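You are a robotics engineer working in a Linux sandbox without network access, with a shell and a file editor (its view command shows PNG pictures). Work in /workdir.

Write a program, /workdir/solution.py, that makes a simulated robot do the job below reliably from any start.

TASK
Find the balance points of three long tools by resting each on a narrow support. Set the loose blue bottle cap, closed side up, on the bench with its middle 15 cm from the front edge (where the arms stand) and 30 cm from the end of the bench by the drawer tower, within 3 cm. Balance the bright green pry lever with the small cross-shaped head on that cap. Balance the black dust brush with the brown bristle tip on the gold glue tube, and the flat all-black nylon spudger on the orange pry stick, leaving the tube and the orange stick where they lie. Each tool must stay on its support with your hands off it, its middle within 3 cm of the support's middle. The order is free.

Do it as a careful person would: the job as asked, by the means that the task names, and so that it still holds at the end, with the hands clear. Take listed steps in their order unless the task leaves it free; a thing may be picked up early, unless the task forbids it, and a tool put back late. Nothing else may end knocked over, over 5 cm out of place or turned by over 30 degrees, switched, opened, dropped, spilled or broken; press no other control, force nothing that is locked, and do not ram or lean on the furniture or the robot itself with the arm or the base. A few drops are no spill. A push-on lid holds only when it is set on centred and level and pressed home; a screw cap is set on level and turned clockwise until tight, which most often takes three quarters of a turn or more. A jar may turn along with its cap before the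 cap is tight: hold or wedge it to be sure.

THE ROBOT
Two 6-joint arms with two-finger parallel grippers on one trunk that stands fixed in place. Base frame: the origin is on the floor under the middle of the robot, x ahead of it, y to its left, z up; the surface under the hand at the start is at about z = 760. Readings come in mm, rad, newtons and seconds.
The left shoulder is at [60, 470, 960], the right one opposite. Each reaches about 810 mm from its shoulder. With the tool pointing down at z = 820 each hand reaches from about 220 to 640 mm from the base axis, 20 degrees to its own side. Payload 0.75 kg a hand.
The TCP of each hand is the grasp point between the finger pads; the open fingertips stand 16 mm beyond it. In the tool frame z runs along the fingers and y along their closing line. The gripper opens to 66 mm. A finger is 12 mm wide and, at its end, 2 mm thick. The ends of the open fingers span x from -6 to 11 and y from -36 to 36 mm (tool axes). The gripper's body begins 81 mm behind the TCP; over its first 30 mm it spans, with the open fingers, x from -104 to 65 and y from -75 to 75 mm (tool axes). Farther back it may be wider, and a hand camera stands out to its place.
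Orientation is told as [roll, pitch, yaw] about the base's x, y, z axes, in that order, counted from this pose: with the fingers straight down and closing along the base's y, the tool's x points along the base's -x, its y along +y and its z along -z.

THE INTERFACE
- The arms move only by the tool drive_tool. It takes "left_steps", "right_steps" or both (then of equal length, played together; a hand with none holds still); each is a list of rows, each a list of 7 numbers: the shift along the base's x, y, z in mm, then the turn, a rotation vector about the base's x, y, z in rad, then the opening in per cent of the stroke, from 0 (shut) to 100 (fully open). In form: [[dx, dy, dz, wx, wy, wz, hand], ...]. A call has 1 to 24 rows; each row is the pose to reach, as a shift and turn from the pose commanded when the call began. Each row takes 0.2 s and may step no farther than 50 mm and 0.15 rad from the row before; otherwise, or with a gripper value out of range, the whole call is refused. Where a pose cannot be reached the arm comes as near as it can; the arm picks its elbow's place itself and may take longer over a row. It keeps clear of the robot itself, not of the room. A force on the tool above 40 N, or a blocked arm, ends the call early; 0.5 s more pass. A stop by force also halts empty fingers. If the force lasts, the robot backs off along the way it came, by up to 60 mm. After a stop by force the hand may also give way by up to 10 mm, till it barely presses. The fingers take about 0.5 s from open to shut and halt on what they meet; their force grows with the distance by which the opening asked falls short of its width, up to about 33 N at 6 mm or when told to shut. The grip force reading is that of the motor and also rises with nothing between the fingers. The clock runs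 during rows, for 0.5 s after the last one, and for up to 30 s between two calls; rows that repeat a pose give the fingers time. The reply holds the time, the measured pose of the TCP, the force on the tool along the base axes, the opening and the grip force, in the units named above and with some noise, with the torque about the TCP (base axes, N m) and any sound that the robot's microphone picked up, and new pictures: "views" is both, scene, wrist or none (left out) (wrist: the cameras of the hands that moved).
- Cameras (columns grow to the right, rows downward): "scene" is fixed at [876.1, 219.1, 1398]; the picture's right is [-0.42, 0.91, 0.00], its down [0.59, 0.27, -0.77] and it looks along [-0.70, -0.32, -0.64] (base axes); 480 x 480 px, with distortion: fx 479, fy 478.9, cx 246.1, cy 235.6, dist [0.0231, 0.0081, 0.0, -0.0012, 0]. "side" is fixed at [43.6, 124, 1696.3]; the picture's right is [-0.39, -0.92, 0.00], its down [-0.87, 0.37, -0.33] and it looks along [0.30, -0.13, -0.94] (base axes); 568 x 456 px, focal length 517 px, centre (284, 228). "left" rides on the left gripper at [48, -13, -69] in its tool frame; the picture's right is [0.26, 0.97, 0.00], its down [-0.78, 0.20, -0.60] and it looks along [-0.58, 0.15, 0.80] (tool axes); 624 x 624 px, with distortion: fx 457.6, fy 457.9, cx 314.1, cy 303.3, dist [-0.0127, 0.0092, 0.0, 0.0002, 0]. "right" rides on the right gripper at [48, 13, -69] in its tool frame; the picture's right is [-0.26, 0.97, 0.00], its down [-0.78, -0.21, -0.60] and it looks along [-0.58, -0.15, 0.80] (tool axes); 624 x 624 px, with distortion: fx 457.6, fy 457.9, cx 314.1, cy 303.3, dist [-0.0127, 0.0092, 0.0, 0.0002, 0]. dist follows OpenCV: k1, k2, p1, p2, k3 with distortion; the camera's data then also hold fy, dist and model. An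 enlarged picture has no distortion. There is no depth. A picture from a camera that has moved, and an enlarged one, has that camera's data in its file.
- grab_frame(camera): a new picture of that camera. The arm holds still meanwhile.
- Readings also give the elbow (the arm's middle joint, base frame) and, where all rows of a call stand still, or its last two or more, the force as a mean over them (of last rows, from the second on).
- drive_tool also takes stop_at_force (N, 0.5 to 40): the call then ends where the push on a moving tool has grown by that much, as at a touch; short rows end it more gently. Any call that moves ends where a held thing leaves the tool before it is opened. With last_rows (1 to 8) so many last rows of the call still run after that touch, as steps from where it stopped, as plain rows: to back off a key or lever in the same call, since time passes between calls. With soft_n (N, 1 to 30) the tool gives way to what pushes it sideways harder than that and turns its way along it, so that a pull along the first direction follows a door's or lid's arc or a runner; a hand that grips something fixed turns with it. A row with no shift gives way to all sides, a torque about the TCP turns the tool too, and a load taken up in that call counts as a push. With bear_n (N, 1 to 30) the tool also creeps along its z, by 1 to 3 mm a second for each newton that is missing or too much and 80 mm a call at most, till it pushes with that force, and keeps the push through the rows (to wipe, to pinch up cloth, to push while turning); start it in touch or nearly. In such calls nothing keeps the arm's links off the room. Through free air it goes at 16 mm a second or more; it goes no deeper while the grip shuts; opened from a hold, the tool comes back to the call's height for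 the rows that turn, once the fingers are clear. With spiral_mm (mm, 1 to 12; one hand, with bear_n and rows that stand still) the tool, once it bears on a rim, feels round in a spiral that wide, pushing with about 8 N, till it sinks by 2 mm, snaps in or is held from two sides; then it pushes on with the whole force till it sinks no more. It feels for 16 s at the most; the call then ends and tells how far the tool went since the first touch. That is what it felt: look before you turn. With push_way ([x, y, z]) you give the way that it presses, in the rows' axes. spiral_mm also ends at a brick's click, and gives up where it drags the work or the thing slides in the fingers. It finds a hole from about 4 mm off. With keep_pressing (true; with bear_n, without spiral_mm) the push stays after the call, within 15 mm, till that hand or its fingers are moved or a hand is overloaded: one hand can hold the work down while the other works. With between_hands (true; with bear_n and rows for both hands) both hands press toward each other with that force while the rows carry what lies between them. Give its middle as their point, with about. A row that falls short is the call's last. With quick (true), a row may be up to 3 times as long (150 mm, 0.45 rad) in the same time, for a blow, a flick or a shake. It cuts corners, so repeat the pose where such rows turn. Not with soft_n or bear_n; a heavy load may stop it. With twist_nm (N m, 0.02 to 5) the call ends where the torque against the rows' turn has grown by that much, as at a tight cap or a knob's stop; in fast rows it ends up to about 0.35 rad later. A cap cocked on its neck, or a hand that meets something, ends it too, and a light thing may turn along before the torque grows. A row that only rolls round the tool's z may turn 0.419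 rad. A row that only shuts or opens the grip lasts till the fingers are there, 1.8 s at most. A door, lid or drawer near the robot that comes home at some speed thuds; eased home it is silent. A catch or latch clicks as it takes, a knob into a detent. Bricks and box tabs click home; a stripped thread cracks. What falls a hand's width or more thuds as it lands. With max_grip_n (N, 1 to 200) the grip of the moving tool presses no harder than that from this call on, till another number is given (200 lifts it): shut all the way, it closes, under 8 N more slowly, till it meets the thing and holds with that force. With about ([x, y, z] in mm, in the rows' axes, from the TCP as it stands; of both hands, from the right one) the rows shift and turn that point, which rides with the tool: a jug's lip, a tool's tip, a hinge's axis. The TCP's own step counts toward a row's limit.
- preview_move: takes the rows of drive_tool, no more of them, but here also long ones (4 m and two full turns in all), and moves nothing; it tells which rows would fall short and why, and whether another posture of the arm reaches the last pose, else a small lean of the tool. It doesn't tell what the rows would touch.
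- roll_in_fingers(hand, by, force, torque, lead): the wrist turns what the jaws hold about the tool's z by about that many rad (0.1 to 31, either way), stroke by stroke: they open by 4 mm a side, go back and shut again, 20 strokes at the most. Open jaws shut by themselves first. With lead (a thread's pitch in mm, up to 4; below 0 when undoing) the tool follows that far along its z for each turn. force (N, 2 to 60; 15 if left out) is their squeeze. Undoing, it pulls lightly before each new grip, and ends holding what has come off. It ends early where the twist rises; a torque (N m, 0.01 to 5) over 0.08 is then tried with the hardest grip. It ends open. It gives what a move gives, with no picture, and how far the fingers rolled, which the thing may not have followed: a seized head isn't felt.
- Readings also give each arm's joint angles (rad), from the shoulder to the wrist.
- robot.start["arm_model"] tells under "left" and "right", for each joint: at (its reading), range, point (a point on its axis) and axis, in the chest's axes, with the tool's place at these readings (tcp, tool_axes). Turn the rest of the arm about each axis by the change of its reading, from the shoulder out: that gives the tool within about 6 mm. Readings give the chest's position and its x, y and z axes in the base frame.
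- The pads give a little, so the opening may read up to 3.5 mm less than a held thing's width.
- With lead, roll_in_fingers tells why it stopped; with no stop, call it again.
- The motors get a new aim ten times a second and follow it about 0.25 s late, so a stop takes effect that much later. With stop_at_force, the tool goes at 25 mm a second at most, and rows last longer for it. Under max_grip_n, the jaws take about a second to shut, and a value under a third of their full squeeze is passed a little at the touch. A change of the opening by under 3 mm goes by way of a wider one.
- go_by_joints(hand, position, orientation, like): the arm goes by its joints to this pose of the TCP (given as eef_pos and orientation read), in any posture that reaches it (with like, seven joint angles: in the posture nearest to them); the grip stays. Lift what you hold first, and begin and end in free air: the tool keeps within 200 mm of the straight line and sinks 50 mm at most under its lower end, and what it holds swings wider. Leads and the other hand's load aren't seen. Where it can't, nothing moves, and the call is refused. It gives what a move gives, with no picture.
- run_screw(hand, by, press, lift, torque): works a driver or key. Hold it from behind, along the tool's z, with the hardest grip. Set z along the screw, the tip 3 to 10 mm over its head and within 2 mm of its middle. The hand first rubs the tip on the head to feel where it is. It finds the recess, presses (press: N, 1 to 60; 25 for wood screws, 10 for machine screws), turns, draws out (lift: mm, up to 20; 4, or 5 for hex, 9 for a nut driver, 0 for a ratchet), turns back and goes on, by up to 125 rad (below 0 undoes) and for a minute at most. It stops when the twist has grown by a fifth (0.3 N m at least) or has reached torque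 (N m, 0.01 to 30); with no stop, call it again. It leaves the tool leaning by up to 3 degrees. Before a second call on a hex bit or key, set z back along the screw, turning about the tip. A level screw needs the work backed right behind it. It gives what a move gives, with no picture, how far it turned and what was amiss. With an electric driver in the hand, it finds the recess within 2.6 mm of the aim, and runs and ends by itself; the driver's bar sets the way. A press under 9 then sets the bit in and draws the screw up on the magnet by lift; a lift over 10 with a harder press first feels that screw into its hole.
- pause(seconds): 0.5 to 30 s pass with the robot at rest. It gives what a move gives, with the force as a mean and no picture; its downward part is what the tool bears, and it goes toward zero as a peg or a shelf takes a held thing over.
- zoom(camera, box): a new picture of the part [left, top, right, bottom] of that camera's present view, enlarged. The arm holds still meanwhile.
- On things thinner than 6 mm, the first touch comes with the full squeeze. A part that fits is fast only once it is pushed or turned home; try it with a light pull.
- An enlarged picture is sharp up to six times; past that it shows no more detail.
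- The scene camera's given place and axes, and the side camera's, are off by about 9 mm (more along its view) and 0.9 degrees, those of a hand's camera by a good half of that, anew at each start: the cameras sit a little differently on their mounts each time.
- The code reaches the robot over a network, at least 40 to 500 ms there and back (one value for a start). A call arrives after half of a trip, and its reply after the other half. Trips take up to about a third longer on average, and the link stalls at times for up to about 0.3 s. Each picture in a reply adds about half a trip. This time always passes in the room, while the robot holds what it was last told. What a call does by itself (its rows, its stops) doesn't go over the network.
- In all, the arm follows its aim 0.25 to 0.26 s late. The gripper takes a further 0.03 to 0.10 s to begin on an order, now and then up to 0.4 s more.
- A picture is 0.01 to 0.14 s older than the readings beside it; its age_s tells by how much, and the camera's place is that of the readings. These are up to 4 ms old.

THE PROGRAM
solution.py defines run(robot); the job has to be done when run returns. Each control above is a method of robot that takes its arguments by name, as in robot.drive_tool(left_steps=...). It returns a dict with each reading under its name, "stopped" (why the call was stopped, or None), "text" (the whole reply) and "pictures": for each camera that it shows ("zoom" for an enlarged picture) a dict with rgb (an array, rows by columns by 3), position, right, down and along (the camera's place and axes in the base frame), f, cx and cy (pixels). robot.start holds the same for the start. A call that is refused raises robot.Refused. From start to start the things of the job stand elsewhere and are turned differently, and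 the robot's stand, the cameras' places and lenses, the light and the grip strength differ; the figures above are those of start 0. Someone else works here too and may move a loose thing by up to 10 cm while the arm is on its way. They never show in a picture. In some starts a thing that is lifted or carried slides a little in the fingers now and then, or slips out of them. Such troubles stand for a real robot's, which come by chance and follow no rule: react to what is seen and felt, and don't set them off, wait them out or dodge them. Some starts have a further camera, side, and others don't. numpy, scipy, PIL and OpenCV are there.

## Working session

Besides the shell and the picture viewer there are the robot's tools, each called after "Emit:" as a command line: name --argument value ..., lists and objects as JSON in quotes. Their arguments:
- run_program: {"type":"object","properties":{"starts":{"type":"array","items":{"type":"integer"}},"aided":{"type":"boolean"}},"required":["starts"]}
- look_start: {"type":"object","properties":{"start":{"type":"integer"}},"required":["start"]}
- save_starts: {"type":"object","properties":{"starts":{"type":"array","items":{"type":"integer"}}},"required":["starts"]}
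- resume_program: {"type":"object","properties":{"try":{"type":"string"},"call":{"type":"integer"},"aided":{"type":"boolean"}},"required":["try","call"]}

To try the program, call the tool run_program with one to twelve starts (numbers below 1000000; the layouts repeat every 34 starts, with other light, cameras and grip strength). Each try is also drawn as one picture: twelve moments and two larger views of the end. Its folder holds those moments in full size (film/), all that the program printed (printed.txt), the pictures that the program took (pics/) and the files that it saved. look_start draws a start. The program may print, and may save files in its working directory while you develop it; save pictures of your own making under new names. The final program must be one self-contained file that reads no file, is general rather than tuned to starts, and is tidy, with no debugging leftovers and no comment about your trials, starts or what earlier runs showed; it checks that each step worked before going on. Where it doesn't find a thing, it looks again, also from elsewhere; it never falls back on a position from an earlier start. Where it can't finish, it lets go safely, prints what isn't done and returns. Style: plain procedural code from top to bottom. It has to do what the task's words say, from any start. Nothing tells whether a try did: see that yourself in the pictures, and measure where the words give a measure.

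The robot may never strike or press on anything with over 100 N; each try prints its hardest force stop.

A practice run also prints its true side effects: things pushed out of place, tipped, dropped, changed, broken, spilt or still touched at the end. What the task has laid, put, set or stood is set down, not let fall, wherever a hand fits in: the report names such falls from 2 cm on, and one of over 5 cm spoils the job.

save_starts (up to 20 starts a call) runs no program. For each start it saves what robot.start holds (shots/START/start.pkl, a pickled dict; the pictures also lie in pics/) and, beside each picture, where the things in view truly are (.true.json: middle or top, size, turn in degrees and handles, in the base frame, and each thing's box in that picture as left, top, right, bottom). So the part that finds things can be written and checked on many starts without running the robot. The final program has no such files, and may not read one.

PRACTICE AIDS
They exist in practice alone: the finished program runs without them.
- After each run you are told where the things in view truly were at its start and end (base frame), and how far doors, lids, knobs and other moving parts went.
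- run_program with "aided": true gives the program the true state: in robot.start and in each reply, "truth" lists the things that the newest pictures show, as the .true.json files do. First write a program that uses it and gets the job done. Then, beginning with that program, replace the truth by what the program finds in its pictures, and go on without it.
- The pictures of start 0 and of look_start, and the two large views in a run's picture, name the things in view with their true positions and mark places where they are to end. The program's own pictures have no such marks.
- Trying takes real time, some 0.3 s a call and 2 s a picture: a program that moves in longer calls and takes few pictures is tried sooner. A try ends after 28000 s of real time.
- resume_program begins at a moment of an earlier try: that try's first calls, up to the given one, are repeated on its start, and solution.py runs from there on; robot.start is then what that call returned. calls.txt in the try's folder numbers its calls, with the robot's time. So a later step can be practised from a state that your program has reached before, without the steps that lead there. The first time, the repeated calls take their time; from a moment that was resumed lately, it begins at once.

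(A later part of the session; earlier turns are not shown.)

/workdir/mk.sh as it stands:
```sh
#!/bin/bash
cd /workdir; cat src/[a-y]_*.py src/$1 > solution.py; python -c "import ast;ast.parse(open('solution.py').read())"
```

```bash
cd /workdir; cat src/f_handle.py; cat src/g_main.py src/y_trace.py src/z_main.py
```

```text
# ---------------------------------------------------------------- planning

def balance_point(thing):
    return thing.middle + thing.balance * thing.axis


def crowding(points, things):
    """A cost for the points coming near any of these things."""
    return sum(2 * ramp(gaps(points, thing).min(), 5.0, -1.0) for thing in things)


def hand_cost(work, arm, thing, tip, rot):
    """A cost for having the hand there: for the arm's reach, the fingers' room and the gripper's room."""
    cost = strain(arm, tip, rot)
    if cost < np.inf:
        fingers = tip + [(x * (6 + 0.3 * up), side * (spread + 0.45 * up), -up) for up, spread, x, side
                         in product((0, 8, 16), (4, thing.opening / 2 + 2), (-1, 0, 1), (-1, 1))] @ rot.T
        body = tip + BODY @ rot.T
        cost += crowding(fingers, others(work, thing)) + ramp(map_values(work.leeway, fingers[:12]).min(), 4.0, 0.0)
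        cost += 0.6 * ramp(map_values(work.room, body).min(), 30.0, 0.0) + 3 * ramp(body[:, 2].min() - BENCH_Z, 35, 20)
    return cost


def grasps(work, thing):
    """Ways to take hold of the thing, cheapest first.  The hand goes beside the balance point, to clear a support."""
    if thing.name == "cap":
        ways = [(heading(yaw), 0.0) for yaw in np.arange(-1.2, 1.3, 0.3)]
    else:
        ways = [(way * thing.axis, way * grip) for way in (1, -1) for grip in (-40, -30, -23, 0, 23, 30, 40)
                if half_width(thing, thing.balance + grip + np.arange(-9, 10)).max() < thing.opening / 2 - 4]
    found = []
    for (ahead, offset), arm, pitch, roll in product(ways, work.arms, (0.15, 0, -0.15, -0.3, -0.42, -0.55), (0, -0.1, 0.1)):
        frame = frame_of(ahead)
        rot = frame @ hand_axes(0.0, pitch, roll)
        above_foot = 5 * abs(np.sin(pitch)) + 8 * abs(roll) + (3.0 if thing.name == "cap" else 0.0)
        tip = balance_point(thing) + offset * ahead + (above_foot - thing.rest) * frame[:, 2]
        tip[2] = max(tip[2], BENCH_Z + above_foot)
        cost = 2 * abs(pitch) + 80 * roll ** 2 + ((offset - 15) / 90) ** 2 + 0.05 * hand_angles(rot)[0] ** 2
        found.append(SimpleNamespace(cost=cost + hand_cost(work, arm, thing, tip, rot), arm=arm, tip=tip, rot=rot,
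                                     grip=offset * ahead @ thing.axis))
    return sorted(found, key=lambda grasp: grasp.cost)


def make_place(thing, point, frame, cost=0.0, grip=None, support=None):
    """A place for the thing's balance point and axes, with points all over its foot there.

    grip tells where along the thing the hand has to be, if that matters.
    """
    foot = [(s - thing.balance, side * half_width(thing, s), -thing.rest)
            for s in np.linspace(-thing.half, thing.half, 30) for side in (-1, 0, 1)]
    return SimpleNamespace(point=point, frame=frame, foot=point + foot @ frame.T, cost=cost, grip=grip, support=support)


def resting_places(work, thing):
    """The ways to set the thing down where it belongs."""
    if thing.name == "cap":
        return [make_place(thing, work.goal + thing.rest * UP, turn(yaw * UP)) for yaw in np.arange(24) * np.pi / 12]
    support = work.things[SUPPORTS[thing.name]]
    around = [other for other in others(work, thing) if other is not support]
    axes, places = frame_of(support.axis), []
    for (spot, normal, yaw, grip, cost), way in product(support.seats, (1, -1)):
        ahead, normal = way * axes @ heading(yaw), axes @ unit(normal)
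        normal = unit(normal - (normal @ ahead) * ahead)
        place = make_place(thing, support.middle + axes @ spot - support.rest * UP + thing.rest * normal,
                           np.c_[ahead, np.cross(normal, ahead), normal], cost, grip and way * grip, support)
        place.cost += crowding(place.foot, around) + 8 * ramp(map_values(work.leeway, place.foot).min(), 10, 0) ** 2
        place.cost += sum(ramp(abs(np.cross(axis, ahead)[2]), 0.3, 0.0) for axis in thing.failed)
        if grip and place.grip * ahead[0] < 0:
            place.cost += 0.6                   # from behind, the support would fill the hand camera's view
        places.append(place)
    return places


def spare_places(work, thing, target, apart=0.0):
    """Free spots of the bench that are handy for the place target, but so many mm apart from it.

    A round thing is laid down a little rolled, so that it comes to lie on one of its flats.
    """
    near, lean = target.point, turn(np.cross(UP, target.frame[:, 2]))
    arm = min(work.arms, key=lambda arm: strain(arm, near, lean @ hand_axes(0.0, -0.3)))
    roll = -0.2 * arm.sign if thing.section == "round" else 0.0
    places = []
    for x, y, yaw, way in product(range(-90, 91, 30), range(-210, 211, 30), (-0.5, 0.0, 0.5), (1, -1)):
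        point = np.r_[near[:2] + (x, y), BENCH_Z + thing.rest]
        place = make_place(thing, point, turn(yaw * UP) @ turn([roll, 0, 0]) * [way, way, 1])
        room = min([gaps(place.foot, other).min() for other in others(work, thing)] + [*map_values(work.leeway, place.foot)])
        place.cost = (strain(arm, point + 40 * work.inward, DOWN) + np.hypot(x, y) / 600 + 3 * ramp(room, 30, 0)
                      + 0.5 * (1 - map_values(work.bench.bare, place.foot).mean()))
        if ((place.foot - work.goal) @ work.inward).min() > -135 and np.linalg.norm(place.foot - near, axis=1).min() > apart:
            places.append(place)
    return places


def hold_of(thing, tip, rot):
    """The thing's balance point and axes in the tool frame, once the jaws have centred and squared it."""
    point = rot.T @ (balance_point(thing) - tip) * [1, 0, 1]
    ahead = unit(np.cross(rot[:, 1], UP)) if thing.name == "cap" else thing.axis
    ahead = unit(rot.T @ ahead * [1, 0, 1])
    left = np.array([0.0, -np.sign(ahead[0]), 0.0])
    return point, np.c_[ahead, left, np.cross(ahead, left)]


def hand_for(hold, point, frame):
    """Fingertips and tool axes that put the held thing's balance point and axes there."""
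    rot = frame @ hold[1].T
    return point - rot @ hold[0], rot


def plan(work, thing, places):
    """The best grasp together with the best of these places for it, as (cost, grasp, place)."""
    best = (np.inf, None, None)
    places = sorted(places, key=lambda place: place.cost)
    for grasp in grasps(work, thing):
        hold = hold_of(thing, grasp.tip, grasp.rot)
        for place in places:
            cost = grasp.cost + place.cost
            if cost >= best[0]:
                break
            if place.grip is None or abs(place.grip - grasp.grip) < 2:
                tip, rot = hand_for(hold, place.point, place.frame)
                cost += 0.05 * (hand_angles(rot) - hand_angles(grasp.rot))[0] ** 2 + hand_cost(work, grasp.arm, thing, tip, rot)
                if cost < best[0]:
                    best = (cost, grasp, place)
    TRACE("plan", work, thing, best)
    return best


# ---------------------------------------------------------------- handling

def is_still_there(thing, view):
    middle, axis = fit_outline(thing, thing.middle, thing.axis, [view], 3.0, 3.0 if thing.name == "cap" else 0.0)
    clear = clearness(thing, middle, axis, [view])
    points = middle + silhouette(thing, middle, axis, view)[0] @ frame_of(axis).T
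    shown = np.mean(sample(view.free, project(view, points)))
    TRACE("still", thing, clear, middle, axis, shown)
    return clear > 0.15 or shown < 0.25


def press_on(work, arm, tip, rot, slack, pace):
    """Go up or down by sight to within slack of that pose, aiming past it while friction holds the hand back."""
    way, past = np.sign(tip[2] - fingertips(arm)[0][2]), 0.0
    for attempt in range(5):
        see(work, arm, tip + way * past * UP, rot, pace=pace, learn=way > 0 and attempt == 0)
        short = way * (tip[2] - fingertips(arm)[0][2])
        if short < slack + 0.4 * attempt or (way < 0 and arm.force[2] > 9.0):
            break
        past = min(past + max(short - 1.5, 0.0), 9.0)


def pick_up(work, thing, grasp):
    """Go down on the thing by sight and shut the jaws on it."""
    arm, tip, rot = grasp.arm, grasp.tip, grasp.rot
    call_on(work, arm)
    arm.grip = 100.0 * thing.opening / STROKE
    move(arm, above(arm, tip, rot, SAFE_Z), rot)
    for height, pace in ((45.0, 20.0), (20.0 if thing.name == "cap" else 11.0, 10.0)):
        if not is_still_there(thing, see(work, arm, tip + height * UP, rot, pace=pace)):
            raise RuntimeError("the %s isn't where it was" % thing.name)
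    if abs((fingertips(arm)[0] - tip) @ rot[:, 1]) > 1.5:
        move(arm, tip + height * UP, rot)
    press_on(work, arm, tip - 0.5 * UP, rot, 1.7, 3.0)
    set_grip(arm, 0.0, max_grip_n=thing.squeeze)
    TRACE("grip", work, arm, thing)
    width = 2 * half_width(thing, 0.0)
    if not width - 4.0 < arm.width < width + 3.0:
        raise RuntimeError("the jaws missed the %s" % thing.name)
    tip, rot = fingertips(arm)
    hold = hold_of(thing, tip, rot)
    arm.held = SimpleNamespace(thing=thing, hold=hold, taken_from=make_place(thing, tip + rot @ hold[0], rot @ hold[1]))


def carry_height(work, thing, start, end):
    """How high the thing's underside has to go to pass over whatever lies near its way."""
    way = np.linspace(start, end, 30) * [1, 1, 0]
    tops = [spine(other, other.middle, other.axis)[:, 2].max() + other.rest for other in others(work, thing)
            if gaps(way, other).min() < thing.half + 35]
    if map_values(work.room, way).min() < thing.half + 10:
        tops.append(BENCH_Z + 15)
    return max(max(tops + [BENCH_Z + 2, end[2] - thing.rest]) + 19.0, start[2] - thing.rest)


def let_go(arm, steps=HANDLING["release"]):
    """Open the jaws by these steps and draw the fingers straight back.

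    After a first small step the jaws still fence a round thing in, till it has settled.
    """
    arm.held, width = None, arm.width
    for step in steps:
        set_grip(arm, width + step)
    tip, rot = fingertips(arm)
    move(arm, tip + 30 * unit(UP - (UP @ rot[:, 1]) * rot[:, 1]), rot, pace=8.0, learn=False)


def set_down(work, arm, place):
    """Carry the held thing to the place, lower it there by sight and let go."""
    thing, hold, start = arm.held.thing, arm.held.hold, balance_point(arm.held.thing)
    height = carry_height(work, thing, start, place.point) + thing.rest
    tip, rot = fingertips(arm)
    tip = tip + (height - start[2]) * UP
    press_on(work, arm, tip, rot, 4.0, 6.0)
    end, end_rot = hand_for(hold, np.r_[place.point[:2], height], place.frame)
    angles, swing = hand_angles(rot), hand_angles(end_rot) - hand_angles(rot)
    legs = int(np.linalg.norm(end - tip) / 130 + abs(swing[0]) / 1.5) + 1
    for part in np.arange(1, legs + 1) / legs:
        view = see(work, arm, tip + part * (end - tip), hand_axes(*(angles + part * swing)), pace=15.0)
    if place.support and not is_still_there(place.support, view):
        raise RuntimeError("the %s isn't where it was" % place.support.name)
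    for _ in range(4 if place.support else 1):
        tip, rot = hand_for(hold, place.point + 4.0 * UP, place.frame)
        see(work, arm, tip, rot, pace=5.0)
        if np.all(np.abs((fingertips(arm)[0] - tip) @ frame_of(place.frame[:, 0])) < thing.tolerance):
            break
    press_on(work, arm, *hand_for(hold, place.point - thing.press * UP, place.frame), 0.7 if place.support else 1.7, 1.5)
    TRACE("release", work, arm, thing, place.point, place.frame)
    let_go(arm, thing.release if place.support else HANDLING["release"])


def carry(work, thing, places):
    """Take the thing to the best of these places; returns that."""
    cost, grasp, place = plan(work, thing, places)
    if cost == np.inf:
        raise RuntimeError("no arm can take the %s to its place" % thing.name)
    pick_up(work, thing, grasp)
    set_down(work, grasp.arm, place)
    return place


def back_out(work):
    """After a mishap, put back what is still held, open the jaws and lift the hands."""
    for arm in work.arms:
        follow_load(arm)
        if arm.held and arm.width > 2.0:
            set_down(work, arm, arm.held.taken_from)
        elif arm.grip == 0:
            let_go(arm)
        rise(arm)


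# ---------------------------------------------------------------- the job

def get_ready(work):
    """Survey the bench: calibrate the cameras, map the cloth, and find the edges and the things."""
    for attempt in range(3):
        work.bench = None
        for arm in work.arms:
            arm.mount = None
        views = survey(work, 12.0 * attempt)
        calibrated = True
        for arm in work.arms:
            own = [view for view in views if view.arm is arm]
            calibrated &= find_mount(arm, own)
            for view in own:
                mask_fingers(view)
            arm.lens, arm.free = own[0].lens, own[0].free
        work.bench = map_bench(views)
        TRACE("calibrated", calibrated)
        if measure_bench(work, views) and (calibrated or attempt == 2):
            for thing in work.things.values():
                find_roughly(work, thing, views)
            map_obstacles(work, views)
            return
    raise RuntimeError("the bench's edges weren't found")


def is_balanced(work, thing):
    """Whether the tool lies across its support with both ends in the air."""
    support = work.things[SUPPORTS[thing.name]]
    seat = support.seats[0][0][2]
    lift = thing.middle[2] - thing.rest - BENCH_Z
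    foot = spine(thing, thing.middle - thing.rest * UP, thing.axis, 60)
    TRACE("balanced?", thing.name, "apart %.1f lift %.1f tilt %.1f gap %.1f" % (np.linalg.norm(thing.middle - support.middle), lift, thing.axis[2] * thing.half, gaps(foot * [1, 1, 0], support).min()))
    return (np.linalg.norm(thing.middle - support.middle) < 27 and gaps(foot * [1, 1, 0], support).min() < -2
            and lift > 0.6 * seat - 1.5 and abs(thing.axis[2]) * thing.half < 0.6 * seat
            and all(gaps(foot, other).min() > 1.5 for other in others(work, thing) if other is not support))


def check(work, thing):
    """Look at the thing and at its support; True if it is where it belongs."""
    views = look_at(work, thing)
    if thing.name == "cap":
        return np.linalg.norm((thing.middle - work.goal)[:2]) < 18
    support = work.things[SUPPORTS[thing.name]]
    if support.middle is None or np.linalg.norm(support.middle - thing.middle) > 40 or not measure(work, support, views):
        look_at(work, support)
    return is_balanced(work, thing)


def clear_the_way(work, thing, place):
    """Lay aside the tools that lie on the thing or where it has to go."""
    for tool in others(work, thing):
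        if tool.name in SUPPORTS:
            foot = spine(tool, tool.middle - tool.rest * UP, tool.axis, 30)
            if crowding(place.foot, [tool]) > 1 or (crowding(foot, [thing]) > 1 and tool.middle[2] > thing.middle[2]):
                look_at(work, tool)
                carry(work, tool, spare_places(work, tool, place, thing.half + 30))


def bring(work, thing):
    """Take the thing where it belongs, by way of a free spot if it needs a better grasp; returns the place.

    The six-sided brush only keeps still on the tube's slope if it was taken up from one of its flats.
    """
    places = resting_places(work, thing)
    cost, _, place = plan(work, thing, places)
    place = place or places[0]
    clear_the_way(work, thing, place)
    if thing.name == "brush" or (cost > place.cost + 1.5 and thing.name != "cap"):
        carry(work, thing, spare_places(work, thing, place))
        check(work, thing)
    return carry(work, thing, resting_places(work, thing))


def rethink_balance(thing, place):
    """Shun a seat that didn't hold.  If the tool has tipped right there, its balance point lies toward the low end."""
    thing.failed.append(place.frame[:, 0])
    if np.linalg.norm((balance_point(thing) - place.point)[:2]) < 4:
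        votes = np.clip(thing.votes - np.sign(thing.axis[2]), -3, 3)
        thing.balance += (votes - thing.votes) * thing.nudge
        thing.votes = votes
        TRACE("NUDGE", thing.name, thing.balance)


def see_to(work, thing):
    """Bring the thing into place until it is seen to stay there.  True if it was there already."""
    place = None
    for attempt in range(ATTEMPTS + 1):
        try:
            back_out(work)
            thing.done = False
            if check(work, thing):
                thing.done = True
                return attempt == 0
            if place:
                rethink_balance(thing, place)
            if attempt < ATTEMPTS:
                place = bring(work, thing)
        except (RuntimeError, work.robot.Refused) as trouble:
            print("%s: %s" % (thing.name, trouble))
            TRACE("TROUBLE", trouble)
            place = None
    return False


def run(robot):
    work = SimpleNamespace(robot=robot, arms=[make_arm(robot, "left"), make_arm(robot, "right")], things=make_things())
    jobs = [work.things[name] for name in JOBS]
    try:
        get_ready(work)
        for _ in range(3):
            if all([see_to(work, thing) for thing in jobs]):
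                break
    except (RuntimeError, robot.Refused) as trouble:
        print(trouble)
    try:
        back_out(work)
    except (RuntimeError, robot.Refused) as trouble:
        print(trouble)
    for arm in work.arms:
        try:
            if arm.held:
                let_go(arm)
            park(arm)
        except (RuntimeError, robot.Refused) as trouble:
            print(trouble)
    for thing in jobs:
        if not thing.done:
            print("not done:", JOBS[thing.name])
    TRACE("end", work)


import pickle, time
LOG = []
NOTE = []
def say(*a):
    NOTE.append(' '.join(str(x) for x in a))
    open('trace.txt', 'a').write(NOTE[-1] + '\n')
def r1(x): return np.round(np.asarray(x, float), 1).tolist()
def slim(view):
    return SimpleNamespace(side=view.arm.side, mount=view.arm.mount, **{k: v for k, v in vars(view).items() if k not in ('arm', 'log')})
def TRACE(kind, *a):
    if kind == 'see':
        work, arm, view, tip, rot = a
        t, r = fingertips(arm)
        view.number = len(LOG); LOG.append(slim(view)); LOG[-1].tip, LOG[-1].tool = t, r
        LOG[-1].held = arm.held and (arm.held.thing.name, arm.held.hold)
        say(' see', view.number, arm.side, 'ok' if view.located else 'LOST', 'aim', r1(tip - BENCH_Z * UP), 'err', r1(t - tip), r1(turn_vector(r @ rot.T) * 57.3), 'shift', r1(arm.shift), r1(turn_vector(arm.twist) * 57.3), 'w', arm.width, 'F', r1(arm.force))
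    elif kind == 'move':
        arm, path, aims, last, learn = a
        MOVES.append(dict(side=arm.side, path=np.array(path), aims=np.array(aims), last=last, q=arm.q.copy(), learn=learn, force=arm.force.copy(), view=len(LOG), jac=forward(arm, arm.q)[2], held=bool(arm.held)))
    elif kind == 'survey':
        if a[0].bench is None: SURVEYS.extend(a[1])
    elif kind == 'bench': say('bench', r1(a[1:3]), r1(a[3] * 57.3), 'goal', r1(a[0].goal))
    elif kind == 'rough':
        th = a[1]; say('rough', th.name, '%.2f' % a[2], None if th.middle is None else (r1(th.middle), r1(np.degrees(np.arctan2(th.axis[1], th.axis[0])))))
    elif kind == 'close':
        work, th, best, views = a
        say('close', th.name, '%.2f' % best[0], None if best[1] is None else (r1(best[1] - BENCH_Z * UP), r1(np.degrees(np.arctan2(best[2][1], best[2][0]))), 'tilt', r1(best[2][2] * th.half)))
        LOG[-1].fit = (th.name, best) if not hasattr(LOG[-1], 'fit') else LOG[-1].fit
    elif kind == 'plan':
        work, th, b = a
        if b[0] == np.inf: return say('plan', th.name, 'none')
        cost, arm, tip, rot, point, frame = b[0], b[1].arm, b[1].tip, b[1].rot, b[2].point, b[2].frame
        hold = hold_of(th, tip, rot)
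        say('plan', th.name, '%.2f' % cost, arm.side, r1(tip), np.round(hand_angles(rot), 2), 'hold', r1(hold[0]), 'end', r1(point), np.round(hand_angles(frame @ hold[1].T), 2))
    elif kind == 'still': say('  still', a[0].name, '%.2f' % a[1], r1((a[2] - a[0].middle) @ frame_of(a[0].axis)), 'shown %.2f' % a[4])
    elif kind == 'grip': say('grip', a[2].name, a[1].width, r1(fingertips(a[1])[0]))
    elif kind == 'release':
        work, arm, th, point, frame = a
        t, r = fingertips(arm)
        say('release', th.name, 'off', r1((t + r @ arm.held.hold[0] - point) @ frame_of(frame[:, 0])), 'slope', r1((r @ arm.held.hold[1])[2, 0] * th.half), 'hand', np.round(hand_angles(r), 2))
    elif kind == 'end': dump(a[0])
    else: say(kind, *a)
SURVEYS = []
MOVES = []
def dump(work):
    pickle.dump(dict(views=LOG, moves=MOVES, survey=[slim(v) for v in SURVEYS], things=work and work.things, goal=work and work.goal, inward=work and work.inward, room=work and work.room.astype(np.float16), leeway=work and work.leeway.astype(np.float16), bare=work and work.bench and np.packbits(work.bench.bare)), open('log.pkl', 'wb'))


real_run = run
def run(robot):
    import traceback
    class Spy:
        start = robot.start
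        Refused = robot.Refused
        def drive_tool(self, **k):
            r = robot.drive_tool(**k)
            if r['stopped']: say('STOPPED', r['time_s'], r['stopped'][:200])
            for line in r['text'].split('\n'):
                if not line.startswith(('time_s', 'left_', 'right_', 'chest')) and 'pic' not in line and 'joints allow' not in line and line.strip() and not r['stopped']: say('TEXT', r['time_s'], line[:200])
            return r
    try:
        real_run(Spy())
    except Exception:
        traceback.print_exc()
        pickle.dump(dict(views=LOG, moves=MOVES, survey=[slim(v) for v in SURVEYS]), open('log.pkl', 'wb'))
```

```bash
cd /workdir; kill -- -$(cat /tmp/bash_jobs.1000/5cb98a7428d4/pid); sleep 1; ./mk.sh z_main.py; cat brief.sh; ls
```

```text
#!/bin/bash
# one line per start: events worth knowing
for d in runs/$1_*; do echo "== $d lost=$(grep -c LOST $d/trace.txt) grips=$(grep -c '^grip' $d/trace.txt) $(grep '^grip' $d/trace.txt | awk '{printf "%s:%s ", substr($2,1,2), $3}')"; grep -E "TROUBLE|STOPPED|NUDGE|TEXT|calibrated False" $d/trace.txt | cut -c1-200 | uniq -c; grep "^balanced" $d/trace.txt | tail -3 | sed 's/balanced? //' | tr '\n' ';'; echo; done
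brief.sh
devlib.py
fitshow.py
kin0.py
lib_dev.py
mk.sh
pics
res.sh
runs
shots
show.py
solution.py
src
start0
t1.py
t10.py
t11.py
t12.py
t13.py
t14.py
t15.py
t16.py
t17.py
t18.py
t19.py
t2.py
t20.py
t21.py
t22.py
t23.py
t24.py
t25.py
t26.py
t27.py
t28.py
t29.py
t3.py
t30.py
t31.py
t32.py
t33.py
t34.py
t35.py
t36.py
t37.py
t38.py
t39.py
t4.py
t40.py
t41.py
t42.py
t43.py
t44.py
t45.py
t5.py
t6.py
t7.py
t8.py
t9.py
trace.txt
v
vis0.py
```

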